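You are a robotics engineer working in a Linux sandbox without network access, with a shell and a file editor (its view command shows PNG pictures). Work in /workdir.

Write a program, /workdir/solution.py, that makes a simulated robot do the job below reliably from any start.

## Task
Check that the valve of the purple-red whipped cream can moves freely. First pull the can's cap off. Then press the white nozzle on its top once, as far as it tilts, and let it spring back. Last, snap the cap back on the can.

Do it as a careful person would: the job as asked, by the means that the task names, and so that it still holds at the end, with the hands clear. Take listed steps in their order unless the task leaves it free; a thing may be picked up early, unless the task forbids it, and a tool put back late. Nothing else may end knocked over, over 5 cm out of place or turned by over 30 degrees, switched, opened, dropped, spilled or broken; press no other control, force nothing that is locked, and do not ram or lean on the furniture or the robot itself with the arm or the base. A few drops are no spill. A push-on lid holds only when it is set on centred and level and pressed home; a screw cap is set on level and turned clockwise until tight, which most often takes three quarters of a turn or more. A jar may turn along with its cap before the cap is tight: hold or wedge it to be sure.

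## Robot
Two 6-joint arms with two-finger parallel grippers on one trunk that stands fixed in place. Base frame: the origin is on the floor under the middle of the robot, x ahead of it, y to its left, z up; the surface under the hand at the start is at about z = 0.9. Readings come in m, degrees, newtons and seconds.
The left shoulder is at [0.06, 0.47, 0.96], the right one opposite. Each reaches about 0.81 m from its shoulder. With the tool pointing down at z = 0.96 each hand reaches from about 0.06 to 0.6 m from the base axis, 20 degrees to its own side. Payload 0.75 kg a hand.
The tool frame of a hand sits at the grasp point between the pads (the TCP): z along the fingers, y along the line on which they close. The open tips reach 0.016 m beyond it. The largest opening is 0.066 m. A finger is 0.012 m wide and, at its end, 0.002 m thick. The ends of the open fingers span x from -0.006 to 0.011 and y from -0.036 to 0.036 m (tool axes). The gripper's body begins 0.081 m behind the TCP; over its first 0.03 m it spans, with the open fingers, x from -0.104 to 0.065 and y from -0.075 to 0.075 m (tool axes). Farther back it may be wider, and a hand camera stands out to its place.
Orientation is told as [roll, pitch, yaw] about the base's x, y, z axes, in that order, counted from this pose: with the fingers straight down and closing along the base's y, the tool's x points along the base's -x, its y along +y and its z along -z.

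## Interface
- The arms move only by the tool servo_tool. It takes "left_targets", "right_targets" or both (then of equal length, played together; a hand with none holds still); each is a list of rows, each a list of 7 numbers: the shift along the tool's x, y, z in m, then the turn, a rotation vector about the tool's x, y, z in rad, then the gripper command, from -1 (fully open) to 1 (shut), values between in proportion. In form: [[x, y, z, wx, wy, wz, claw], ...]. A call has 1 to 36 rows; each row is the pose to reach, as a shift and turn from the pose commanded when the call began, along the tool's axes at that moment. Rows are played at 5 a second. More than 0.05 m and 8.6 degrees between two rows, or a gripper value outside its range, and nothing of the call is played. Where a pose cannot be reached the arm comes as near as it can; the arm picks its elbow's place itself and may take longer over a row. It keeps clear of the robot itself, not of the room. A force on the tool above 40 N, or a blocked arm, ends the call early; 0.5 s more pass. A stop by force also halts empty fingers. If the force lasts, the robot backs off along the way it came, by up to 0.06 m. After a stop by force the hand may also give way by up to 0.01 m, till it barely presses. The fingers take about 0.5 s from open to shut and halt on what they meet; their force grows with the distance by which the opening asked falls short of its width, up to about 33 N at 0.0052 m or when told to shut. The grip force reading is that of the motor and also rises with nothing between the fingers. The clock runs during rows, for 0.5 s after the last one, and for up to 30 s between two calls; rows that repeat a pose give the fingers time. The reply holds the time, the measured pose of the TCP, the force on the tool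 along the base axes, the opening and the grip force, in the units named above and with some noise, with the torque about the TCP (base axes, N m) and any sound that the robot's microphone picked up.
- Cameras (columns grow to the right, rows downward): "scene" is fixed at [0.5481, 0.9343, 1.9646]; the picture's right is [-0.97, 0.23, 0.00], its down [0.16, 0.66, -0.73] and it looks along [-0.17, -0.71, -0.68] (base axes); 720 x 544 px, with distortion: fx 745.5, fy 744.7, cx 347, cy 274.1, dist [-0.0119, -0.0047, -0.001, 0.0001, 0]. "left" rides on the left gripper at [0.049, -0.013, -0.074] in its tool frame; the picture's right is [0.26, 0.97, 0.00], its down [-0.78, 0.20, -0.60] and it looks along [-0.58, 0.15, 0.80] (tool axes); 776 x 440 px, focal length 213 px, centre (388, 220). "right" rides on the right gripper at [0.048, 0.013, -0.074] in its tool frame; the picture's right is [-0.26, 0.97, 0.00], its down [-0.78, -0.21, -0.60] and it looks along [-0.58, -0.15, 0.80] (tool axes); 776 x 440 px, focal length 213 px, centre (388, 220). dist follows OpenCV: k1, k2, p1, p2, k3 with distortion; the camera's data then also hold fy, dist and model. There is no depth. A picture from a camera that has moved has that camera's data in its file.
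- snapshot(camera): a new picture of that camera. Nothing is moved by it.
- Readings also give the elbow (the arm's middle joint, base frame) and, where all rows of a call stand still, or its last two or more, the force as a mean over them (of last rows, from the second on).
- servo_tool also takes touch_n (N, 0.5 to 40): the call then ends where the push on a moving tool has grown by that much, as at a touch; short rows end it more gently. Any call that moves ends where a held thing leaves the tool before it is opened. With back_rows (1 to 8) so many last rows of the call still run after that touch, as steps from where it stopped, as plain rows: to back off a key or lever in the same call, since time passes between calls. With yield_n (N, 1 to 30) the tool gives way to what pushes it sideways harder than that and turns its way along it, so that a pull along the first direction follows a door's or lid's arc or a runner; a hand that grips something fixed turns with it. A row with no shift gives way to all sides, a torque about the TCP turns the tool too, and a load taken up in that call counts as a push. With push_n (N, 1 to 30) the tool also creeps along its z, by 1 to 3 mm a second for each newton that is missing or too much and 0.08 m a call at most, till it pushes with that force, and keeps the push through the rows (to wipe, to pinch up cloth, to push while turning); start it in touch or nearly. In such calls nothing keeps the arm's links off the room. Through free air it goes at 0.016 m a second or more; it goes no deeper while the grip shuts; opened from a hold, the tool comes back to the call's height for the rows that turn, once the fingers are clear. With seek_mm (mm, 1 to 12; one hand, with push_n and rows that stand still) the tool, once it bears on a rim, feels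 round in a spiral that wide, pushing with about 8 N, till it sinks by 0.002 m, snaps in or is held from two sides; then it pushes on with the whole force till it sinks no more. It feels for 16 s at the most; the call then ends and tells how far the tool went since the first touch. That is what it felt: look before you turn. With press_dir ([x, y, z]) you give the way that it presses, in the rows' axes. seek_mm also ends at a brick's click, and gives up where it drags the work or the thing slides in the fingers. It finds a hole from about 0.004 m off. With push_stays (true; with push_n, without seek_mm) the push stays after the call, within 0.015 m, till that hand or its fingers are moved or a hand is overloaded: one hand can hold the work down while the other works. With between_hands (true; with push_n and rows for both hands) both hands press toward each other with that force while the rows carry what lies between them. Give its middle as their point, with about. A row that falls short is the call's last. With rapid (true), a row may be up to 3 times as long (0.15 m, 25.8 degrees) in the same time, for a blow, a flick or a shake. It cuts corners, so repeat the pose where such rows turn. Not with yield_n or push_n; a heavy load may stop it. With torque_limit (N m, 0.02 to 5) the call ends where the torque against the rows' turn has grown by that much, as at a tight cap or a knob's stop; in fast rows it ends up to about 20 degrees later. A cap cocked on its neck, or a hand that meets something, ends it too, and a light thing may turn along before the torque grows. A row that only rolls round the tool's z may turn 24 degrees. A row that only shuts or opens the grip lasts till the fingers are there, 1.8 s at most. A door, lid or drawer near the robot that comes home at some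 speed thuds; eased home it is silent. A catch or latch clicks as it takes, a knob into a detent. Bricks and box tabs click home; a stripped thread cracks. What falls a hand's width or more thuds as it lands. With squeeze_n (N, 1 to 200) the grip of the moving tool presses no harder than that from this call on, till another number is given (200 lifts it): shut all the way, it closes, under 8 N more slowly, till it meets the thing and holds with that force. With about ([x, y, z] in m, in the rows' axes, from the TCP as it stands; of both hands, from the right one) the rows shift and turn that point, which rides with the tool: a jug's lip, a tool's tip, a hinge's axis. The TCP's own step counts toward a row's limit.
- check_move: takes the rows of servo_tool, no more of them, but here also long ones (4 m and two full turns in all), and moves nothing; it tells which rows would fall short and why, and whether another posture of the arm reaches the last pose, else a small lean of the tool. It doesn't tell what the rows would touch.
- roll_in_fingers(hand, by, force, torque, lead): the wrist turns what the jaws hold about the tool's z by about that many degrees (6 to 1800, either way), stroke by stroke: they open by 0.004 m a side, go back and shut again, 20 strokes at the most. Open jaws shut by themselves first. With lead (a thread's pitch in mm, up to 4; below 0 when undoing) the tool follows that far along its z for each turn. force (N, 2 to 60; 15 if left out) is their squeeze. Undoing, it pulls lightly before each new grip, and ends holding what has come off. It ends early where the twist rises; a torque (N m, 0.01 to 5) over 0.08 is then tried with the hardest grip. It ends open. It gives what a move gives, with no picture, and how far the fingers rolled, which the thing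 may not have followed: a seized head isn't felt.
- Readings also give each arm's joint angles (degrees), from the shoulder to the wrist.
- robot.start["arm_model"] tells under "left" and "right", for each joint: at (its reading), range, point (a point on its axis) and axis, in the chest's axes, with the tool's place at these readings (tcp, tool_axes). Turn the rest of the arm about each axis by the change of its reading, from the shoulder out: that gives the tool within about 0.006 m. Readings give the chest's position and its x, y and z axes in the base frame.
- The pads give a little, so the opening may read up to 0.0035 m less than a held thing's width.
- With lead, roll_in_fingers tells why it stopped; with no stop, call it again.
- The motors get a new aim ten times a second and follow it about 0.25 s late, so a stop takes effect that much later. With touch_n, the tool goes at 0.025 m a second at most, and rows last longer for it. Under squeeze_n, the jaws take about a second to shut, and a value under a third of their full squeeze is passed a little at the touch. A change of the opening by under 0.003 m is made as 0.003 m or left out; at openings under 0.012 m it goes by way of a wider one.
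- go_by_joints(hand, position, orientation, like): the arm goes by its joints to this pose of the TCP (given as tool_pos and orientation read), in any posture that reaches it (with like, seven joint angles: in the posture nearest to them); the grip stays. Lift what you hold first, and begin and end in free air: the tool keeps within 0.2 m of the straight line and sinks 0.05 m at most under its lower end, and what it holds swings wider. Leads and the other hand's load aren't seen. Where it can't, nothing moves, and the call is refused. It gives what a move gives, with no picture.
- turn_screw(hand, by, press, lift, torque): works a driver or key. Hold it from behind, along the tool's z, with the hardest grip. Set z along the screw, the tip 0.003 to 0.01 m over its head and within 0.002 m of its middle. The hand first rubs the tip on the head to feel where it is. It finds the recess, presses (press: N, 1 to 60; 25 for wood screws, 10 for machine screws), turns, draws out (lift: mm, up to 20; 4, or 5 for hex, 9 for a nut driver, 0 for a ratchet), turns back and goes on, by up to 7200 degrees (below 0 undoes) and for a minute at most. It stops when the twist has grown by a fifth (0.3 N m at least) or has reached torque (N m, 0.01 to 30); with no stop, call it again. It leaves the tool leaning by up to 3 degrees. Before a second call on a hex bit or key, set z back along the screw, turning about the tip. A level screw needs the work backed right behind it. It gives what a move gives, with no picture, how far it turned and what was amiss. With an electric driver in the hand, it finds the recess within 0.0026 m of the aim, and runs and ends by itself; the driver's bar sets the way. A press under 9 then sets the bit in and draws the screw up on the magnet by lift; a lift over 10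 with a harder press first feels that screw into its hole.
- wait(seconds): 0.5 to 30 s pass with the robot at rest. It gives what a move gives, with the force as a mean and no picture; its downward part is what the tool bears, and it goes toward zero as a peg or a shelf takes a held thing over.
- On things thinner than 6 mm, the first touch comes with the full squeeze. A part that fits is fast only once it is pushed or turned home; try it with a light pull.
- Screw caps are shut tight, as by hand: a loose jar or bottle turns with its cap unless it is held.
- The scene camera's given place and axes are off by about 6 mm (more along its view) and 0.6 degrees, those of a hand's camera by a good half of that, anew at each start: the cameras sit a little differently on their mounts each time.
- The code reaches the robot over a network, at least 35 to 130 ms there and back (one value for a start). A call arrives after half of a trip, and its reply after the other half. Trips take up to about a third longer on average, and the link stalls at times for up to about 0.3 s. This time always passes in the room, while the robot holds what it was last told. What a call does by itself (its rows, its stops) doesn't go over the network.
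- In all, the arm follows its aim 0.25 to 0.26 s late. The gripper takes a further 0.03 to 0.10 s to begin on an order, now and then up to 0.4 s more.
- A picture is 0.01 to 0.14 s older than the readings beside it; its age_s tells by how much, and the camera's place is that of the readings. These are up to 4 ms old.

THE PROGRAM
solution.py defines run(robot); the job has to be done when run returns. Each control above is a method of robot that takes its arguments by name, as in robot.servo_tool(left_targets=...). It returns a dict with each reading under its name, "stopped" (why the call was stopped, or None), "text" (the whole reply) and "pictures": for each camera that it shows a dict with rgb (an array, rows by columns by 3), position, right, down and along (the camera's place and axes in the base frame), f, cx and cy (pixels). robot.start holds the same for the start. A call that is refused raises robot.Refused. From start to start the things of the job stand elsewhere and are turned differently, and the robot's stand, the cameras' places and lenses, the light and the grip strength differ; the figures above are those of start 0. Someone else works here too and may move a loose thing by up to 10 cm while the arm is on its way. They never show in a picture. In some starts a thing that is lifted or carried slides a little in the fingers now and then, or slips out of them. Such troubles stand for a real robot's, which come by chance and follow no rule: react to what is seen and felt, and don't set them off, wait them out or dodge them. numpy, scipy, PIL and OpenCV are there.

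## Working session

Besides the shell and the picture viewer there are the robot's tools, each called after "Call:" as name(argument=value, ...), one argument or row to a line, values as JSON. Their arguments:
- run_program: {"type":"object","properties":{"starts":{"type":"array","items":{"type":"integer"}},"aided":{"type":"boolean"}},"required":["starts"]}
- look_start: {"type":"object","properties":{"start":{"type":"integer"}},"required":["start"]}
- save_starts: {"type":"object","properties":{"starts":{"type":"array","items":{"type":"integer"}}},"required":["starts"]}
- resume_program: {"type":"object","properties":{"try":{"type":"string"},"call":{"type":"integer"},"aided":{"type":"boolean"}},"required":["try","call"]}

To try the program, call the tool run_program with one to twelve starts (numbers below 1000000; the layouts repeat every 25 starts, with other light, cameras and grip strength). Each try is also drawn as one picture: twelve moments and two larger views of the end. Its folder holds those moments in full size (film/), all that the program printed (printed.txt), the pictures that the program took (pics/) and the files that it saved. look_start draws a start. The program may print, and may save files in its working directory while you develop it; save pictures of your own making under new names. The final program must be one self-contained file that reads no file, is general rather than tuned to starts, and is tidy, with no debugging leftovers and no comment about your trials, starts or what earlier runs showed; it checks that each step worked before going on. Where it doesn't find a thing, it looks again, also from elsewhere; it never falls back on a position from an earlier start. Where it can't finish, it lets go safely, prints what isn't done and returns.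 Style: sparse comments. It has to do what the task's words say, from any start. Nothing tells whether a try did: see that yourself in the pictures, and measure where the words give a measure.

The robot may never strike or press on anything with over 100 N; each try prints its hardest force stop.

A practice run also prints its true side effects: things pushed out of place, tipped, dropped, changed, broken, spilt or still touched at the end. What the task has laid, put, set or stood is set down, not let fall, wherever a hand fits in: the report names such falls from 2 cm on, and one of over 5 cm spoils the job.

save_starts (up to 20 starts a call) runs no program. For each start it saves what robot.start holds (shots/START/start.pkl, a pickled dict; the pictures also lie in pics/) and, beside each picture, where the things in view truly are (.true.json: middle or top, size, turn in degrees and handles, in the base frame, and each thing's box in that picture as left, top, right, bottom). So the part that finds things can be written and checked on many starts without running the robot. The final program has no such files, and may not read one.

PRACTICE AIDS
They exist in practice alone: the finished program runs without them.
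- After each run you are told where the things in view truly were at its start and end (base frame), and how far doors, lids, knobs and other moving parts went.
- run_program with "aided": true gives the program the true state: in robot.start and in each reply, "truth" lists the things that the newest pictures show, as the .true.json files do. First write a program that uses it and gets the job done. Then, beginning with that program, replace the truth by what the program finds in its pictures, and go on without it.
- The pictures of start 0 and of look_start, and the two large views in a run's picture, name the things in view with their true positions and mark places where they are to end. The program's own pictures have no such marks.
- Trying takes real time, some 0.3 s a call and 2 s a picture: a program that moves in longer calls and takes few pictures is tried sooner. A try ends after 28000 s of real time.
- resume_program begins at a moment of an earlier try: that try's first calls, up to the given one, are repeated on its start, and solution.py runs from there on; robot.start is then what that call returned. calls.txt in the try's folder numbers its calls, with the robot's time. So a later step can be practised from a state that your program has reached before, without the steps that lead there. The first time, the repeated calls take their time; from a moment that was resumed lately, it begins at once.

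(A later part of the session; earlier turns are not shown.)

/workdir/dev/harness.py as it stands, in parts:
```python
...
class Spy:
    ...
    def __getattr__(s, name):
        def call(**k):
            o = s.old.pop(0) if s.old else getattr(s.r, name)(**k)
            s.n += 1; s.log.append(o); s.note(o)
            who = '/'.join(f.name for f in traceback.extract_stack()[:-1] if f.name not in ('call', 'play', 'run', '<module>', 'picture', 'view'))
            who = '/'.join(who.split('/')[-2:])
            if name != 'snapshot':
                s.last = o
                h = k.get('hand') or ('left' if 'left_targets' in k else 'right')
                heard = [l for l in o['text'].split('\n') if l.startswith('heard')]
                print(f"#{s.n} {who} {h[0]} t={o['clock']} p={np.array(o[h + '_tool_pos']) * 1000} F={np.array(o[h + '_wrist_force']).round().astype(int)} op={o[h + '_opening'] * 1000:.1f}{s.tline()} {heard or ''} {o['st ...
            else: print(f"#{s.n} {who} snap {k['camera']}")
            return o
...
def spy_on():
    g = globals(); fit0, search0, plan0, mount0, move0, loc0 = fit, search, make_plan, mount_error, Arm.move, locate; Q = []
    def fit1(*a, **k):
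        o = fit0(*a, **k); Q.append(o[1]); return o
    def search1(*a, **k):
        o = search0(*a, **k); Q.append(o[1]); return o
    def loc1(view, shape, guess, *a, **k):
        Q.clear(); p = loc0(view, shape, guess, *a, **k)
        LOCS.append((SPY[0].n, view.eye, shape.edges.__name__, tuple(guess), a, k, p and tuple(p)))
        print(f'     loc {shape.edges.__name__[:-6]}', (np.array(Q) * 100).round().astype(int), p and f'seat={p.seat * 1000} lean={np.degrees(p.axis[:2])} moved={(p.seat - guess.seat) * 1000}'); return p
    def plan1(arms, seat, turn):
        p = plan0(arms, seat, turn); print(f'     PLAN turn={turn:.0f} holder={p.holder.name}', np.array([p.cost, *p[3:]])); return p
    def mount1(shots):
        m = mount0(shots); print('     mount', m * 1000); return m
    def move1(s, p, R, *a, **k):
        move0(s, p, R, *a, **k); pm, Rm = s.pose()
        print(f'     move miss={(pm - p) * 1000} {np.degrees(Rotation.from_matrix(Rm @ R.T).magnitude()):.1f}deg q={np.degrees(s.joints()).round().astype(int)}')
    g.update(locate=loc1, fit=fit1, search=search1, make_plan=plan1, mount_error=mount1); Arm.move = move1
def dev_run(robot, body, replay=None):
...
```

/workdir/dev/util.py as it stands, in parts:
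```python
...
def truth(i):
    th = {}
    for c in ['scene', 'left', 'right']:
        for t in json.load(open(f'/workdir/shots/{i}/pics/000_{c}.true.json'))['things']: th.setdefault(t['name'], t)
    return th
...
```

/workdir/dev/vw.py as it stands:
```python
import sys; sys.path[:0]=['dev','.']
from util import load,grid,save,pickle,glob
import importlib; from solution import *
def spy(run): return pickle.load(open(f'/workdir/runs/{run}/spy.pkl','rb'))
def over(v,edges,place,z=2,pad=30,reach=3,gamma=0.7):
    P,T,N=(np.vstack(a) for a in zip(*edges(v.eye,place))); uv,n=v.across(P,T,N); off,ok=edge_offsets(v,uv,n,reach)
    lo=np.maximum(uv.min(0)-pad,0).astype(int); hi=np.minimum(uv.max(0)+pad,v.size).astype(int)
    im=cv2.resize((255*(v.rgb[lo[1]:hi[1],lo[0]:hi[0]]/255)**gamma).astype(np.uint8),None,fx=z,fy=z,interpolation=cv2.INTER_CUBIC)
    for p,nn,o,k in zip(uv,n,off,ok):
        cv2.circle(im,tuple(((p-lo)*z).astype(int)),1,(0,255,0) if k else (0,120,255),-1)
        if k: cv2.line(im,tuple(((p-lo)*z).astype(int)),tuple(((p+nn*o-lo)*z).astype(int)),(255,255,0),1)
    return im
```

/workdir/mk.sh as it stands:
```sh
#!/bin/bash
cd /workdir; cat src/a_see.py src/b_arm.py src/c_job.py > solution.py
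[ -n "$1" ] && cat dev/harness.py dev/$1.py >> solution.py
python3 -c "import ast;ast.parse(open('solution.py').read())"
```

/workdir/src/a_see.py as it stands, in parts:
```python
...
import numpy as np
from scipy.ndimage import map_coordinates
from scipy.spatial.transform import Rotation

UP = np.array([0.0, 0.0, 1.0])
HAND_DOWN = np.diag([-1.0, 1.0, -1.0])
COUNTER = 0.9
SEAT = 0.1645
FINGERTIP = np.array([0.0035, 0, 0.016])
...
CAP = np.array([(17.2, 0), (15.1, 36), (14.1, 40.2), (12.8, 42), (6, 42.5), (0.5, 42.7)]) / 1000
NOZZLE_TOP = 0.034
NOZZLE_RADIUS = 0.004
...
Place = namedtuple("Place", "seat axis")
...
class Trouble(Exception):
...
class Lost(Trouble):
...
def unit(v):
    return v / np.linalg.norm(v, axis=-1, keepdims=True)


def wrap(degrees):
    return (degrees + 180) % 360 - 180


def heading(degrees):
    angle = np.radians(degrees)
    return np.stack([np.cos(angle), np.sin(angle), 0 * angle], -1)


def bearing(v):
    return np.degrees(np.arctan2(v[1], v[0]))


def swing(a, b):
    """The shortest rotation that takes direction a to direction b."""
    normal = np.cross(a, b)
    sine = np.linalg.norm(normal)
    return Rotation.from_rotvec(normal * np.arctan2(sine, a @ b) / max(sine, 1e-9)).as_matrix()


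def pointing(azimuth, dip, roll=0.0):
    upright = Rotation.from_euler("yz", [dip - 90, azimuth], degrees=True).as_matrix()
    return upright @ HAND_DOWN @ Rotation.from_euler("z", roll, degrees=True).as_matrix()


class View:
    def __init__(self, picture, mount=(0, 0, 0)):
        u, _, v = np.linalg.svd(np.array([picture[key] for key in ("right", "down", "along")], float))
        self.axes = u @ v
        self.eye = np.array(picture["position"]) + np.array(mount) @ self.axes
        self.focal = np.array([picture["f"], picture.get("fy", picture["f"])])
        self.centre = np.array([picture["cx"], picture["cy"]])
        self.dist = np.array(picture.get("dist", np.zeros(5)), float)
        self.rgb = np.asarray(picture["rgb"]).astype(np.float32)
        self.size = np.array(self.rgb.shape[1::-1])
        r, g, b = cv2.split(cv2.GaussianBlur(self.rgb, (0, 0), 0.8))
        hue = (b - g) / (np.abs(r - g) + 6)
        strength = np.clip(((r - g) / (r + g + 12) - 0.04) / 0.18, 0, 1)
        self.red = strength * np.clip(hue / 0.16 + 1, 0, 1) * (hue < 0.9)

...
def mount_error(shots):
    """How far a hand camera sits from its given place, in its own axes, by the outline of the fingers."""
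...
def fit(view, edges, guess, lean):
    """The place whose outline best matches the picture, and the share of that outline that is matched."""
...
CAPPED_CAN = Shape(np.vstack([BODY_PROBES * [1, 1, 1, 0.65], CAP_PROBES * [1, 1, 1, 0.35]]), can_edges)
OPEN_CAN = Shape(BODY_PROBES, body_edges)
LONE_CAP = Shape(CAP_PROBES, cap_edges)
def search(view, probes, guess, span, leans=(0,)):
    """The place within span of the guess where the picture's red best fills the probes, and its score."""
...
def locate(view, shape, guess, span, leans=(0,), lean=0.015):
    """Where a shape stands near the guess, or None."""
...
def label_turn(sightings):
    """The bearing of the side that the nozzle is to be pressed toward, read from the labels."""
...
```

```bash
cd /workdir && cp -r src dev/src_v1 && python3 - <<'EOF'
import re
a=open('src/a_see.py').read()
a=a.replace("""from scipy.ndimage import map_coordinates
""","""from scipy.ndimage import map_coordinates
from scipy.optimize import least_squares
""")
a=a.replace("""    def __init__(self, picture, mount=(0, 0, 0)):
        u, _, v = np.linalg.svd(np.array([picture[key] for key in ("right", "down", "along")], float))
        self.axes = u @ v
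        self.eye = np.array(picture["position"]) + np.array(mount) @ self.axes
""","""    def __init__(self, picture):
        u, _, v = np.linalg.svd(np.array([picture[key] for key in ("right", "down", "along")], float))
        self.axes, self.eye = u @ v, np.array(picture["position"])
""")
open('src/a_see.py','w').write(a)
EOF
cat > src/b_arm.py <<'EOF'


def into(pose, place):
    return Place((place.seat - pose[0]) @ pose[1], place.axis @ pose[1])


def out_of(pose, place):
    return Place(pose[0] + pose[1] @ place.seat, pose[1] @ place.axis)


class Arm:
    """One arm: its kinematics, its friction, and what its camera has seen of the can."""

    JOINTS = [0, 1, 3, 4, 5, 6]
    SLACK = np.radians([0.3, 1.8, 0.65, 0.4, 0.4, 0.4])
    STILL = np.radians([0.04, 0.06, 0.06, 0.2, 0.15, 0.2])
    ZERO_SPREAD = np.radians([1.5, 0.7, 1.2, 3.5, 3.5, 3.5])
    STIFFNESS = np.array([160, 220, 360, 150, 170, 150])

    def __init__(self, job, name):
        self.job, self.name = job, name
        start = job.robot.start
        model, chest = start["arm_model"][name], np.array(start["chest axes"])
        self.home, self.limits = np.radians(model["at"])[self.JOINTS], np.radians(model["range"])[self.JOINTS].T
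        self.points = np.array(model["point"])[self.JOINTS] @ chest + start["chest position"]
        self.hinges = unit(np.array(model["axis"])[self.JOINTS] @ chest)
        self.tcp = np.array(model["tcp"]) @ chest + start["chest position"]
        self.tool = Rotation.from_matrix((np.array(model["tool_axes"]) @ chest).T).as_matrix()
        self.zero, self.mount, self.looks = np.zeros(6), np.zeros(3), []
        self.lag, self.way, self.slack = np.zeros(6), np.ones(6), self.SLACK
        self.aim, self.claw = self.joints(), -1.0
        self.can = self.azimuth = self.dip = None

    def read(self, what):
        return np.array(self.job.reading[f"{self.name}_{what}"])

    def read_pose(self):
        turn = Rotation.from_euler("xyz", self.read("orientation"), degrees=True)
        return self.read("tool_pos"), turn.as_matrix() @ HAND_DOWN

    def joints(self):
        coarse = np.radians(self.read("joint angles"))[self.JOINTS]
        fine = self.solve(*self.read_pose(), coarse - self.zero)
        return coarse if fine is None else fine + self.zero

    def pose(self):
        return self.forward(self.joints())[:2]

    def forward(self, joints):
        """The hand's true position, rotation and Jacobian at these joint readings."""
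        turn, shift, points, hinges = np.eye(3), np.zeros(3), [], []
        steps = Rotation.from_rotvec(self.hinges * (joints + self.zero - self.home)[:, None]).as_matrix()
        for hinge, point, step in zip(self.hinges, self.points, steps):
            points.append(turn @ point + shift)
            hinges.append(turn @ hinge)
            shift, turn = shift + turn @ (point - step @ point), turn @ step
        position = turn @ self.tcp + shift
        return position, turn @ self.tool, np.hstack([np.cross(hinges, position - np.array(points)), hinges]).T

    def solve(self, position, rotation, joints):
        for _ in range(30):
            at, turned, jacobian = self.forward(joints)
            error = np.r_[position - at, Rotation.from_matrix(rotation @ turned.T).as_rotvec()]
            if np.abs(error).max() < 2e-5:
                return joints
            step = np.linalg.solve(jacobian.T @ jacobian + 1e-5 * np.eye(6), jacobian.T @ error)
            joints = np.clip(joints + step * min(1, 0.4 / np.abs(step).max()), *self.limits)
        return None

    def reach(self, position, rotation, joints):
        joints = self.solve(position, rotation, joints)
        if joints is None:
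            raise Trouble(f"the {self.name} hand can't reach that far")
        return joints

    def posture(self, position, rotation, wrist):
        """A first guess at the joints for a pose, with the elbow up and the wrist bent down (1) or up (-1)."""
        waist = bearing(position - 0.2 * rotation[:, 2] - self.points[0]) * self.hinges[0, 2]
        return np.radians([waist, 0, 110, 0, 35 * wrist, 0])

    def travel(self, position, rotation, wrist):
        before, aim = self.joints(), self.reach(position, rotation, self.posture(position, rotation, wrist))
        position, rotation, _ = self.forward(aim - self.zero)
        self.job.call("go_by_joints", hand=self.name, position=position.tolist(),
                      orientation=Rotation.from_matrix(rotation @ HAND_DOWN).as_euler("xyz", degrees=True).tolist(),
                      like=np.insert(np.degrees(aim), 2, 0).tolist())
        if self.job.reading["stopped"]:
            raise Trouble(f"the {self.name} hand met something")
        reached = self.joints()
        self.aim, self.lag, self.way = aim, aim - reached, np.where(reached < before, -1, 1)

    def play(self, aims):
        """Send the motors through these joint aims; False if the robot stopped them early."""
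        origin, axes, _ = self.forward(self.aim - self.zero)
        rows = []
        for aim in aims:
            position, rotation, _ = self.forward(aim - self.zero)
            turn = Rotation.from_matrix(axes.T @ rotation).as_rotvec()
            rows.append([*((position - origin) @ axes).tolist(), *turn.tolist(), self.claw])
        self.job.call("servo_tool", **{f"{self.name}_targets": rows})
        if not self.job.reading["stopped"]:
            self.aim = aims[-1]
        return not self.job.reading["stopped"]

    def ramp(self, aim, pace=0.015):
        stretch = np.abs(self.forward(aim)[2] @ (aim - self.aim))
        count = int(np.ceil(max(np.linalg.norm(stretch[:3]) / pace, np.linalg.norm(stretch[3:]) / 0.1, 1)))
        return list(np.linspace(self.aim, aim, count + 1)[1:])

    def grip(self, claw):
        self.claw = claw
        self.play([self.aim] * 4)
        return self.read("opening")

    def follow(self, path):
        """Lead the joints along a path through free air, taking up the slack of each one that turns round."""
        way, aims, led = self.way, [], np.zeros(6, bool)
        for last, joints in zip(path, path[1:]):
            going = np.abs(joints - last) * len(path) > 2 * self.STILL
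            way, led = np.where(going, np.sign(joints - last), way), led | going
            lag = self.lag + (way - self.way) * self.slack / 2
            aims = aims or self.ramp(np.where(led, last + lag, self.aim), 0.025)
            aims.append(np.where(led, joints + lag, self.aim))
        if not self.play(aims + aims[-1:]):
            raise Trouble(f"the {self.name} hand was stopped")
        reached = self.joints()
        stuck = np.abs(reached - path[0]) < 0.2 * np.abs(path[-1] - path[0])
        lag = np.where(led, self.aim - reached + stuck * way * 0.05 * self.SLACK, self.lag)
        slack = np.clip((self.slack + np.abs(lag - self.lag)) / 2, 0.3 * self.SLACK, 2 * self.SLACK)
        self.lag, self.way, self.slack = lag, way, np.where(way == self.way, self.slack, slack)

    def move(self, position, rotation, pace=0.012, trims=0):
        origin, axes = self.pose()
        turn = Rotation.from_matrix(axes.T @ rotation).as_rotvec()
        count = max(np.linalg.norm(position - origin) / pace, np.linalg.norm(turn) / 0.08)
        path = [self.joints()]
        if np.linalg.norm(position - origin) > 0.005 or np.linalg.norm(turn) > 0.015:
            for part in np.linspace(0, 1, min(int(count), 27) + 2)[1:]:
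                step = Rotation.from_rotvec(turn * part).as_matrix()
                path.append(self.reach(origin + (position - origin) * part, axes @ step, path[-1]))
            self.follow(path)
        for _ in range(trims):
            miss, joints = position - self.pose()[0], self.joints()
            step = np.r_[0.8 * np.linalg.solve(self.forward(joints)[2][:3, :3], miss), 0, 0, 0]
            if np.linalg.norm(miss) > 0.0008 and (np.abs(step) > self.STILL).any():
                self.follow([joints, joints + step])

    def resting(self, joints):
        """The aim at which the motors neither push nor pull at these joint angles."""
        return joints + self.lag - self.way * self.slack / 2

    def bear(self, joints, force):
        """Aim so far past these joint angles that the hand, held there, pushes with about this force."""
        bend = force @ self.forward(joints)[2][:3] / self.STIFFNESS
        aims = self.ramp(self.resting(joints) + bend + np.clip(bend, -self.slack / 2, self.slack / 2))
        return self.play(aims + aims[-1:] * 2)

    def relax(self):
        self.bear(self.joints(), np.zeros(3))

    def view(self, picture=None):
        view = View(picture or self.job.picture(self.name))
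        camera = Place(view.eye + self.mount @ view.axes, view.axes)
        (read_position, read_rotation), (position, rotation) = self.read_pose(), self.pose()
        view.eye = position + (camera.seat - read_position) @ read_rotation @ rotation.T
        view.axes = view.axes @ read_rotation @ rotation.T
        return view

    def calibrate(self):
        """Fit the joints' zero errors so that all looks show the free can upright, on the counter and in one place."""
        def misfit(zero):
            places = [out_of(self.forward(joints + zero - self.zero), seen) for joints, seen in self.looks]
            seats, axes = np.array(places).transpose(1, 0, 2)
            jumps = 4 * np.arctan(np.diff(seats, axis=0) / 0.008)
            return np.r_[zero / self.ZERO_SPREAD, axes[:, :2].ravel() / 0.02, jumps.ravel(),
                         (seats[:, 2] - COUNTER - SEAT) / 0.008]

        seen = into(self.pose(), self.can)
        self.looks.append((self.joints(), seen))
        self.zero = least_squares(misfit, self.zero, x_scale=self.ZERO_SPREAD).x
        self.can = out_of(self.pose(), seen)

    def beside(self, back, height):
        """The hand's pose that far short of the can's axis and that high over the cap's seat."""
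        level = swing(UP, self.can.axis)
        position = self.can.seat + level @ (height * UP - back * heading(self.azimuth))
        return position, level @ pointing(self.azimuth, self.dip)

    def track(self, shape, span=0.015):
        view = self.view()
        place = locate(view, shape, self.can, span)
        if place is None:
            raise Lost("the can isn't where it was")
        self.can = place
        return view

    def close_in(self, back, height, free):
        """Come up to the can's axis in steps, looking after each."""
        for back in (back, 0, 0, 0, 0):
            self.move(*self.beside(back, height), trims=0 if back else 2)
            self.track(CAPPED_CAN)
            if free:
                self.calibrate()
            miss = np.abs((self.beside(0, height)[0] - self.pose()[0]) @ self.pose()[1])
            if (miss < [0.002, 0.0012, 0.003]).all():
                return
        if (miss > [0.005, 0.003, 0.006]).any():
            raise Lost("the hand doesn't settle at the can")
EOF
cat > src/c_job.py <<'EOF'


Stance = namedtuple("Stance", "cost azimuth dip")
Plan = namedtuple("Plan", "cost holder opener hold pull press side turn")

NECK = 0.006
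HOLD = -0.0375
CAP_GRIP = 0.015
# The finger's back faces this many degrees to the side of where the hand points.
FINGER_BACK = 80


def stances(arm, seat, poses, dips, wrist, spread):
    """For each way to face the can, the arm's best stance through these poses."""
    found = {}
    radial = bearing(seat - arm.points[0])
    for offset, dip in product(range(-spread, spread + 1, 8), dips):
        cost = (1.4 * offset / spread) ** 2 + ((dip - dips[0]) / 25) ** 2
        for back, height in poses:
            pose = seat + height * UP - back * heading(radial + offset), pointing(radial + offset, dip)
            joints = arm.solve(*pose, arm.posture(*pose, wrist))
            if joints is None:
                break
            _, _, elbow, forearm, bend, _ = np.degrees(joints)
            if not (42 < elbow < 158 and abs(forearm) < 75 and bend * wrist > 14):
                break
            cost += (max(70 - elbow, 0) / 20) ** 2 + (max(28 - bend * wrist, 0) / 10) ** 2
        else:
            stance = Stance(cost, radial + offset, dip)
            found[offset] = min(found.get(offset, stance), stance)
    return found.values()


def make_plan(arms, seat, turn):
    """Share out the work so that a finger's back can press the nozzle the way that it tilts."""
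    def crowding(a, b):
        return (max(98 - abs(a.azimuth - b.azimuth), 0) / 8) ** 2

    plans = []
    for holder, opener in permutations(arms):
        holds = stances(holder, seat, [(0.1, NECK), (0, HOLD)], (0, -10), -1, 32)
        pulls = stances(opener, seat, [(0, CAP_GRIP), (0, 0.065)], (34, 42, 26, 18), 1, 24)
        presses = stances(opener, seat, [(0, 0.035), (0, 0.065)], (38, 48, 28, 18), 1, 48)
        for hold, pull, press, side in product(holds, pulls, presses, (1, -1)):
            askew = wrap(turn - press.azimuth - side * FINGER_BACK)
            cost = hold.cost + pull.cost + press.cost + crowding(hold, pull) + crowding(hold, press) + (askew / 16) ** 2
            plans.append(Plan(cost, holder, opener, hold, pull, press, side, turn))
    if not plans:
        raise Trouble("the can is out of reach")
    return min(plans, key=lambda plan: plan.cost)


class Job:
    def __init__(self, robot):
        self.robot, self.reading = robot, robot.start
        self.arms = [Arm(self, name) for name in ("left", "right")]
        self.holder = self.opener = self.plan = self.cap = None

    def call(self, name, **arguments):
        self.reading = getattr(self.robot, name)(**arguments)
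        if self.reading["stopped"]:
            for arm in self.arms:
                arm.aim = arm.resting(arm.joints())

    def picture(self, camera):
        return self.robot.snapshot(camera=camera)["pictures"][camera]

    def survey(self):
        """Find the can from afar, then with each hand's camera; gives its seat and its turn."""
        scene = View(self.picture("scene"))
        middle = Place(np.array([0.5, 0, COUNTER + SEAT]), UP)
        rough, score = search(scene, CAPPED_CAN.probes, middle, (0.35, 0.45, 0))
        sightings = [(scene, fit(scene, can_edges, rough, 0.003)[0])]
        for arm in self.arms:
            shots = [(View(self.robot.start["pictures"][arm.name]), *arm.read_pose(), arm.read("opening"))]
            arm.can, arm.azimuth, arm.dip = rough, bearing(rough.seat - arm.points[0]), 46
            arm.travel(*arm.beside(0.16, 0.06), 1)
            picture = self.picture(arm.name)
            arm.mount = mount_error(shots + [(View(picture), *arm.read_pose(), arm.read("opening"))])
            view = arm.view(picture)
            arm.can = locate(view, CAPPED_CAN, rough, (0.13, 0.13, 0.05), (-9, -4.5, 0, 4.5, 9))
            if arm.can is None:
                raise Lost("the can isn't where it was")
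            arm.calibrate()
            sightings.append((arm.view(picture), arm.can))
        return np.mean([place.seat for _, place in sightings], 0), label_turn(sightings)

    def take_can(self):
        plan = self.plan = make_plan(self.arms, *self.survey())
        holder, opener = self.holder, self.opener = plan.holder, plan.opener
        _, holder.azimuth, holder.dip = plan.hold
        _, opener.azimuth, opener.dip = plan.pull
        holder.travel(*holder.beside(0.1, NECK), -1)
        opener.travel(*opener.beside(0.1, CAP_GRIP + 0.015), 1)
        for arm in (opener, holder):
            arm.track(CAPPED_CAN, 0.037)
            arm.calibrate()
        holder.close_in(0.045, NECK, free=True)
        holder.move(*holder.beside(0, HOLD), pace=0.006, trims=1)
        holder.relax()
        if not 0.057 < holder.grip(1) < 0.0652:
            raise Lost("the can isn't between the fingers")
        holder.bear(holder.joints(), -18 * UP)

    def tug(self):
        """Pull ever harder, rocking the cap if it sits tight; True once it has come off."""
        opener = self.opener
        start, width = opener.pose()[0] - self.holder.pose()[0], opener.read("opening")
        position, rotation, _ = opener.forward(opener.aim)
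        for lead, rock in zip(np.arange(0.016, 0.085, 0.008), (0, 0, 0, 3, 5, 7, 7, 7, 7)):
            rolls = Rotation.from_rotvec(np.outer([0, 1, 1, 0, -1, -1, 0, 0], heading(opener.azimuth) * rock), True)
            aims = [opener.reach(position + lead * opener.can.axis, roll @ rotation, opener.aim)
                    for roll in rolls.as_matrix()]
            stopped = not opener.play(aims if rock else aims[:3])
            risen = (opener.pose()[0] - self.holder.pose()[0] - start)[2]
            slid = width - opener.read("opening") > 0.002
            if "heard: pop" in self.reading["text"] or (risen > 0.015 and not slid):
                return True
            if stopped or slid or np.linalg.norm(opener.read("wrist_force")) > 35:
                break
        return False

    def pull_cap(self):
        opener = self.opener
        opener.track(CAPPED_CAN, 0.025)
        opener.close_in(0.04, CAP_GRIP, free=False)
        opener.relax()
        if not 0.029 < opener.grip(1) < 0.037:
            raise Trouble("the cap isn't between the fingers")
        opener.track(CAPPED_CAN, 0.007)
        self.cap = into(opener.pose(), opener.can)
        if not self.tug():
            raise Trouble("the cap doesn't come off")
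        opener.move(*opener.beside(0, CAP_GRIP + 0.048))
        self.check_cap()

    def check_cap(self):
        opener = self.opener
        place = locate(opener.view(), LONE_CAP, out_of(opener.pose(), self.cap), 0.01, lean=0.1)
        if place is not None:
            self.cap = into(opener.pose(), place)
        print("   CAP", self.cap.seat * 1000, np.degrees(self.cap.axis))

    def finger_back(self):
        """In tool axes, the spot on the back of the finger that presses the nozzle."""
        return FINGERTIP + [0, self.plan.side * (self.opener.read("opening") / 2 + 0.0076), -0.015]

    def nozzle_pose(self, gap, lift=0.0):
        """The pose with the finger's back that far from the nozzle's top."""
        can, plan = self.opener.can, self.plan
        level = swing(UP, can.axis)
        rotation = level @ pointing(plan.press.azimuth, plan.press.dip, -plan.side * 18)
        way = level @ heading(plan.press.azimuth + plan.side * FINGER_BACK)
        spot = can.seat + (NOZZLE_TOP + lift) * can.axis - (NOZZLE_RADIUS + gap) * way
        return spot - rotation @ self.finger_back(), rotation

    def press_nozzle(self):
        opener, plan = self.opener, self.plan
        opener.move(*self.nozzle_pose(0.018, 0.03))
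        opener.move(*self.nozzle_pose(0.018, 0.005))
        opener.track(OPEN_CAN, 0.025)
        opener.move(*self.nozzle_pose(0.006), trims=1)
        opener.track(OPEN_CAN)
        opener.move(*self.nozzle_pose(0.003), trims=2)
        opener.relax()
        joints, way = opener.joints(), heading(plan.turn)
        normal = heading(plan.press.azimuth + plan.side * FINGER_BACK)
        clicked = None
        for force in range(3, 60, 3):
            opener.bear(joints, force * unit(way + normal))
            if "heard: click" in self.reading["text"]:
                clicked = clicked or force
            opener.track(OPEN_CAN, 0.007)
            off = opener.pose()[0] - self.nozzle_pose(0)[0]
            print("   PUSH", force, np.array([off @ normal, off @ np.cross(normal, UP) * self.plan.side, off @ opener.can.axis]) * 1000, round(-opener.read("wrist_force") @ way, 1), self.holder.read("wrist_force"))
            if np.linalg.norm(opener.read("wrist_force")) > 33 or (clicked and force >= 2 * clicked + 3):
                break
        opener.bear(joints, -3 * normal)
        opener.track(OPEN_CAN)
        self.check_cap()
EOF
python3 - <<'EOF'
h=open('/workdir/dev/harness.py').read()
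h=h.replace("""print(f'     PLAN turn={turn:.0f} holder={p.holder.name}', np.array([p.cost, *p[3:]])); return p""","""print(f'     PLAN turn={turn:.0f} holder={p.holder.name} cost={p.cost:.1f} side={p.side} askew={wrap(turn - p.press.azimuth - p.side * FINGER_BACK):.0f}', *(np.array(s) for s in p[3:6])); return p""")
h=h.replace("""    g.update(locate""","""    cal0 = Arm.calibrate
    def cal1(s):
        cal0(s); print(f'     zero {s.name[0]}', np.degrees(s.zero), f'seat={s.can.seat * 1000} lean={np.degrees(s.can.axis[:2])}')
    Arm.calibrate = cal1
    g.update(locate""")
h=h.replace("""{heard or ''} {o['stopped'] or ''}")""","""{heard or ''} {o['stopped'] or ''} {' '.join(l for l in o['text'].splitlines() if 'out of reach' in l)}")""")
open('/workdir/dev/harness.py','w').write(h)
EOF
./mk.sh x1; cat > dev/t6.py <<'EOF'
import sys,time; sys.path[:0]=['dev','.']
from vw import *
from util import start
import solution as M
np.set_printoptions(precision=0,suppress=True,linewidth=200)
class R0:
    def __init__(s,st): s.start=st
job=Job(R0(start(0)))
st0=M.stances; C={}
def st1(arm,seat,*a):
    k=(arm.name,tuple(seat),str(a))
    if k not in C: C[k]=list(st0(arm,seat,*a))
    return C[k]
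M.stances=st1
for x,y in ((.3,.1),(.3,-.18),(.45,0),(.5,-.07),(.6,0),(.6,.1),(.55,-.15),(.6,-.18)):
    out=[]; t=time.time()
    for turn in range(-180,180,15):
        p=make_plan(job.arms,np.array([x,y,1.0645]),turn)
        out.append((turn,p.cost,wrap(turn-p.press.azimuth-p.side*FINGER_BACK),p.press.azimuth-bearing(np.array([x,y,0])-p.opener.points[0]),p.press.dip,abs(p.press.azimuth-p.hold.azimuth),p.pull.dip))
    o=np.array(out); print(x,y,'cost max',o[:,1].max().round(1),'sep min',o[:,5].min().round(),'dips',set(o[:,4]),set(o[:,6]),round(time.time()-t,1)); print('  skew',o[:,2]); print('  offs',o[:,3])
EOF
python3 dev/t6.py
```

```text
0.3 0.1 cost max 3.8 sep min 100.0 dips {np.float64(18.0), np.float64(28.0), np.float64(38.0)} {np.float64(34.0), np.float64(42.0)} 0.8
  skew [  9.  -4.  -5.   2.   1.   8.  15.  22. -15.  -8.  -1.  -2.   5.   0.  -1.   6.   5.  12. -17. -10.  -3.  -4.   3.   2.]
  offs [ 24. -24.  -8.   0.  16.  24.  32.  40. -32. -24. -16.   0.   8.  -8.   8.  16.  32.  40. -40. -32. -24.  -8.   0.  16.]
0.3 -0.18 cost max 6.1 sep min 96.0 dips {np.float64(18.0), np.float64(28.0), np.float64(38.0)} {np.float64(42.0), np.float64(26.0)} 0.8
  skew [ 10.  17.  -0.  -1.  14. -27. -20. -13.  -6.   1.  -0.  -1.   6.   5.  12.  27. -22. -15.  -8.  -1.  -2.   5.   4.   3.]
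  offs [ 40.  48.   0.  16.  16. -48. -40. -32. -24. -16.   0.  16.  24.  40.  48.  48. -48. -40. -32. -24.  -8.   0.  16.  32.]
0.45 0 cost max 3.3 sep min 93.0 dips {np.float64(28.0), np.float64(38.0)} {np.float64(34.0)} 0.8
  skew [-18. -11.  -4.  -5.   2.   9.  16. -13. -14.  -7.  -0.   7.   6.  -7.   0.   7.  14.  13. -16.  -9.  -2.   5.   4.  11.]
  offs [-32. -24. -16.   0.   8.  16.  24. -32. -16.  -8.   0.   8.  24.  -8.   0.   8.  16.  32. -24. -16.  -8.   0.  16.  24.]
0.5 -0.07 cost max 5.6 sep min 93.0 dips {np.float64(18.0), np.float64(28.0), np.float64(38.0)} {np.float64(34.0), np.float64(26.0)} 0.9
  skew [ 18.  25.  -3.  12.  -5.  10. -20. -13.  -6.  -7.  -0.   7.   6.  13.  20.  -0.  15. -23. -16.  -9.  -2.   5.   4.  11.]
  offs [ 40.  48. -16. -16.  16.  16. -32. -24. -16.   0.   8.  16.  32.  40.  48.  16.  16. -24. -16.  -8.   0.   8.  24.  32.]
0.6 0 cost max 14.7 sep min 90.0 dips {np.float64(18.0)} {np.float64(18.0)} 1.1
  skew [-43. -28. -13.  -6.   9.   8.  23. -28. -13. -14.   1.   8. -23.  -8.  -1.  14.  13.  20. -23.  -8.  -9.   6.  13.  28.]
  offs [-16. -16. -16.  -8.  -8.   8.   8.  -8.  -8.   8.   8.  16. -16. -16.  -8.  -8.   8.  16.  -8.  -8.   8.   8.  16.  16.]Traceback (most recent call last):
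  File "/workdir/dev/t6.py", line 18, in <module>
    p=make_plan(job.arms,np.array([x,y,1.0645]),turn)
  File "/workdir/solution.py", line 572, in make_plan
    raise Trouble("the can is out of reach")
solution.Trouble: the can is out of reach
```

```bash
cd /workdir && cat > dev/t8.py <<'EOF'
import sys,time; sys.path[:0]=['dev','.']
from vw import *
from util import start,truth
np.set_printoptions(precision=0,suppress=True,linewidth=200)
class R0:
    def __init__(s,st): s.start=st
job=Job(R0(start(0))); arm=job.arms[0]
for i in range(25):
    t=truth(i)['whipped cream can']; c=np.array(t['centre'])
    print(i,(c[:2]*1000),t['yaw'],[round(float(np.linalg.norm((c-a.points[0])[:2])),2) for a in job.arms],end=' | ' if i%3<2 else '\n')
print()
for name,h,dip,w in (('hold',HOLD,0,-1),('hold',NECK,0,-1),('hold',NECK,-10,-1),('hold',NECK,10,-1),('hold',NECK,20,1),('pull',.065,34,1),('pull',.065,18,1),('pull',.065,5,1),('pull',.065,0,-1)):
    out=[]
    for r in np.arange(.68,.83,.02):
        pose=(arm.points[0]*[1,1,0]+heading(-45)*r+UP*(1.0645+h),pointing(-45,dip)); q=arm.solve(*pose,arm.posture(*pose,w))
        out.append(f'{r:.2f}:'+('-' if q is None else f'{np.degrees(q[2]):.0f}/{np.degrees(q[4]):.0f}'))
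    print(name,h,dip,*out)
EOF
python3 dev/t8.py
```

```text
0 [ 446. -182.] -17.0 [0.76, 0.48] | 1 [443. -74.] -116.0 [0.67, 0.55] | 2 [ 438. -126.] -76.0 [0.71, 0.51]
3 [550. -20.] -132.0 [0.69, 0.67] | 4 [392.  21.] 73.0 [0.56, 0.59] | 5 [405.  76.] 124.0 [0.52, 0.65]
6 [448.  95.] -141.0 [0.54, 0.69] | 7 [ 379. -115.] -12.0 [0.67, 0.48] | 8 [477.  34.] 4.0 [0.6, 0.65]
9 [471. -95.] 110.0 [0.7, 0.56] | 10 [376. -42.] -54.0 [0.6, 0.53] | 11 [384. -29.] 55.0 [0.59, 0.55]
12 [435. -62.] 47.0 [0.65, 0.55] | 13 [420.  -1.] 59.0 [0.59, 0.59] | 14 [418.  43.] -92.0 [0.56, 0.63]
15 [393.  61.] 26.0 [0.53, 0.63] | 16 [403.  -2.] 60.0 [0.58, 0.58] | 17 [598.  12.] -92.0 [0.71, 0.72]
18 [ 299. -117.] -4.0 [0.63, 0.43] | 19 [422.   1.] 31.0 [0.59, 0.59] | 20 [517.   3.] -93.0 [0.65, 0.66]
21 [358. -22.] -6.0 [0.58, 0.54] | 22 [497. -67.] -177.0 [0.69, 0.59] | 23 [394.  96.] -176.0 [0.5, 0.66]
24 [351. -84.] -158.0 [0.63, 0.48] | 
hold -0.0375 0 0.68:85/-29 0.70:78/-26 0.72:71/-23 0.74:63/-19 0.76:54/-15 0.78:42/-9 0.80:20/2 0.82:-
hold 0.006 0 0.68:82/-23 0.70:76/-20 0.72:68/-17 0.74:60/-13 0.76:50/-9 0.78:37/-2 0.80:- 0.82:-
hold 0.006 -10 0.68:84/-38 0.70:77/-35 0.72:70/-31 0.74:62/-27 0.76:52/-23 0.78:39/-17 0.80:- 0.82:-
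hold 0.006 10 0.68:78/-7 0.70:72/-4 0.72:64/-1 0.74:55/3 0.76:44/8 0.78:26/17 0.80:- 0.82:-
hold 0.006 20 0.68:72/10 0.70:64/13 0.72:55/16 0.74:44/21 0.76:28/29 0.78:- 0.80:- 0.82:-
pull 0.065 34 0.68:40/48 0.70:20/57 0.72:- 0.74:- 0.76:- 0.78:- 0.80:- 0.82:-
pull 0.065 18 0.68:64/16 0.70:56/20 0.72:46/24 0.74:31/31 0.76:- 0.78:- 0.80:- 0.82:-
pull 0.065 5 0.68:74/-6 0.70:67/-3 0.72:59/1 0.74:50/5 0.76:36/11 0.78:- 0.80:- 0.82:-
pull 0.065 0 0.68:77/-14 0.70:70/-11 0.72:62/-8 0.74:53/-4 0.76:41/2 0.78:19/12 0.80:- 0.82:-
```

```bash
cd /workdir && sed -i 's/42 < elbow < 158 and abs(forearm) < 75 and bend \* wrist > 14/33 < elbow < 158 and abs(forearm) < 75 and bend * wrist > 14/' src/c_job.py && ./mk.sh x1
```

```text
(no output)
```

Call:
run_program(
  starts=[22,23,17],
  aided=true,
)

```text
start 22: the program ran to its end; ended at 46 s after 35 calls; force stops 0; side effects: cream can is still touched; cream can/cap is still touched; picture: runs/017_start22/film.png
truly, at the start (base frame, m): whipped cream can middle [0.497, -0.067, 0.984], turned -177.0 degrees; can cap middle [0.497, -0.067, 1.088], turned -177.0 degrees; measuring jug middle [0.375, 0.64, 0.972], turned -80.0 degrees; kitchen scale tare button middle [0.498, 0.549, 0.919], slid to -0.0 (shut 0.0, open 0.002); kitchen scale middle [0.58, 0.61, 0.909], turned -86.0 degrees; stemless glass middle [0.67, 0.39, 0.96], turned -92.0 degrees
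truly, at the end (base frame, m): whipped cream can middle [0.497, -0.066, 0.984], turned -176.0 degrees; cream nozzle middle [0.497, -0.066, 1.083], turned to -0.0 degrees (shut 0.0, open 14.0); can cap middle [0.543, -0.071, 1.119], turned -121.0 degrees; valve stem middle [0.497, -0.066, 1.068], turned to -0.0 degrees (shut -14.0, open 14.0); banana slice middle [0.697, -0.169, 0.934], turned -38.0 degrees; banana slice middle [0.685, -0.198, 0.937], turned 74.0 degrees; banana slice middle [0.717, -0.148, 0.931], turned -120.0 degrees; glass of banana pudding middle [0.765, -0.027, 0.98], turned -92.0 degrees; banana slice middle [0.716, -0.196, 0.931], turned 46.0 degrees; banana slice middle [0.751, -0.109, 0.936], turned 159.0 degrees; banana slice middle [0.716, -0.226, 0.939], turned -150.0 degrees; embossed plate middle [0.752, -0.174, 0.929], turned -78.0 degrees; banana slice middle [0.78, -0.104, 0.94], turned -10.0 degrees; banana slice middle [0.776, -0.134, 0.932], turned 74.0 degrees; banana slice middle [0.788, -0.166, 0.94], turned -81.0 degrees; wooden cutting board middle [0.784, -0.149, 0.91], turned -92.0 degrees
truly, parts that move: kitchen scale tare button slides from 0 (shut) to 2 (open) mm: -0 at the start, -0 to -0 on the way, -0 at the end; cream nozzle turns from 0 (shut) to 14 (open) degrees: -0 at the start, -0 to -0 on the way, -0 at the end; valve stem turns from -14 (shut) to 14 (open) degrees: 0 at the start, 0 to 0 on the way, -0 at the end

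start 23: the program ran to its end; ended at 50 s after 42 calls; force stops 0; side effects: cream can is still touched; cream can/cap is still touched; picture: runs/017_start23/film.png
truly, at the start (base frame, m): whipped cream can middle [0.394, 0.096, 0.984], turned -176.0 degrees; can cap middle [0.394, 0.096, 1.088], turned -176.0 degrees; stand mixer beater middle [0.67, -0.56, 1.031], turned to 0.0 degrees (shut 0.0, open 180.0); mixer bowl middle [0.67, -0.578, 1.016], turned -90.0 degrees
truly, at the end (base frame, m): whipped cream can middle [0.394, 0.096, 0.984], turned -176.0 degrees; cream nozzle middle [0.394, 0.096, 1.083], turned to 0.0 degrees (shut 0.0, open 14.0); can cap middle [0.42, 0.095, 1.117], turned 138.0 degrees; valve stem middle [0.394, 0.096, 1.068], turned to -0.0 degrees (shut -14.0, open 14.0); glass of banana pudding middle [0.765, 0.023, 0.98], turned -92.0 degrees; banana slice middle [0.697, -0.119, 0.934], turned -38.0 degrees; banana slice middle [0.717, -0.098, 0.931], turned -120.0 degrees; banana slice middle [0.685, -0.148, 0.937], turned 74.0 degrees; banana slice middle [0.751, -0.059, 0.936], turned 159.0 degrees; banana slice middle [0.716, -0.146, 0.931], turned 46.0 degrees; banana slice middle [0.78, -0.054, 0.94], turned -10.0 degrees; banana slice middle [0.716, -0.176, 0.939], turned -150.0 degrees; serving spoon middle [0.756, 0.301, 0.913], turned -6.0 degrees; embossed plate middle [0.752, -0.124, 0.929], turned -78.0 degrees; banana slice middle [0.776, -0.084, 0.932], turned 74.0 degrees; banana slice middle [0.768, -0.118, 0.939], turned 99.0 degrees
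truly, parts that move: stand mixer beater turns from 0 (shut) to 180 (open) degrees: 0 at the start, 0 to 0 on the way, 0 at the end; cream nozzle turns from 0 (shut) to 14 (open) degrees: -0 at the start, -0 to -0 on the way, 0 at the end; valve stem turns from -14 (shut) to 14 (open) degrees: -0 at the start, -0 to -0 on the way, -0 at the end

start 17: the program ran to its end; ended at 42 s after 32 calls; force stops 0; side effects: cream can is still touched; cream can/cap is still touched; picture: runs/017_start17/film.png
truly, at the start (base frame, m): whipped cream can middle [0.598, 0.012, 0.984], turned -92.0 degrees; can cap middle [0.598, 0.012, 1.088], turned -92.0 degrees
truly, at the end (base frame, m): whipped cream can middle [0.599, 0.012, 0.984], turned -92.0 degrees; can cap middle [0.6, 0.012, 1.088], turned -93.0 degrees; banana slice middle [0.835, 0.002, 0.937], turned 74.0 degrees; banana slice middle [0.847, 0.031, 0.934], turned -38.0 degrees; banana slice middle [0.866, -0.026, 0.939], turned -150.0 degrees; banana slice middle [0.866, 0.004, 0.931], turned 46.0 degrees; banana slice middle [0.867, 0.052, 0.931], turned -120.0 degrees; banana slice middle [0.897, -0.021, 0.932], turned 129.0 degrees; embossed plate middle [0.902, 0.026, 0.929], turned -78.0 degrees; banana slice middle [0.901, 0.091, 0.936], turned 159.0 degrees; banana slice middle [0.918, 0.032, 0.939], turned 99.0 degrees; banana slice middle [0.928, 0.002, 0.946], turned -93.0 degrees; banana slice middle [0.926, 0.0, 0.939], turned -176.0 degrees; banana slice middle [0.925, 0.0, 0.931], turned 101.0 degrees; banana slice middle [0.928, 0.034, 0.94], turned -81.0 degrees; banana slice middle [0.927, -0.03, 0.934], turned -65.0 degrees
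```

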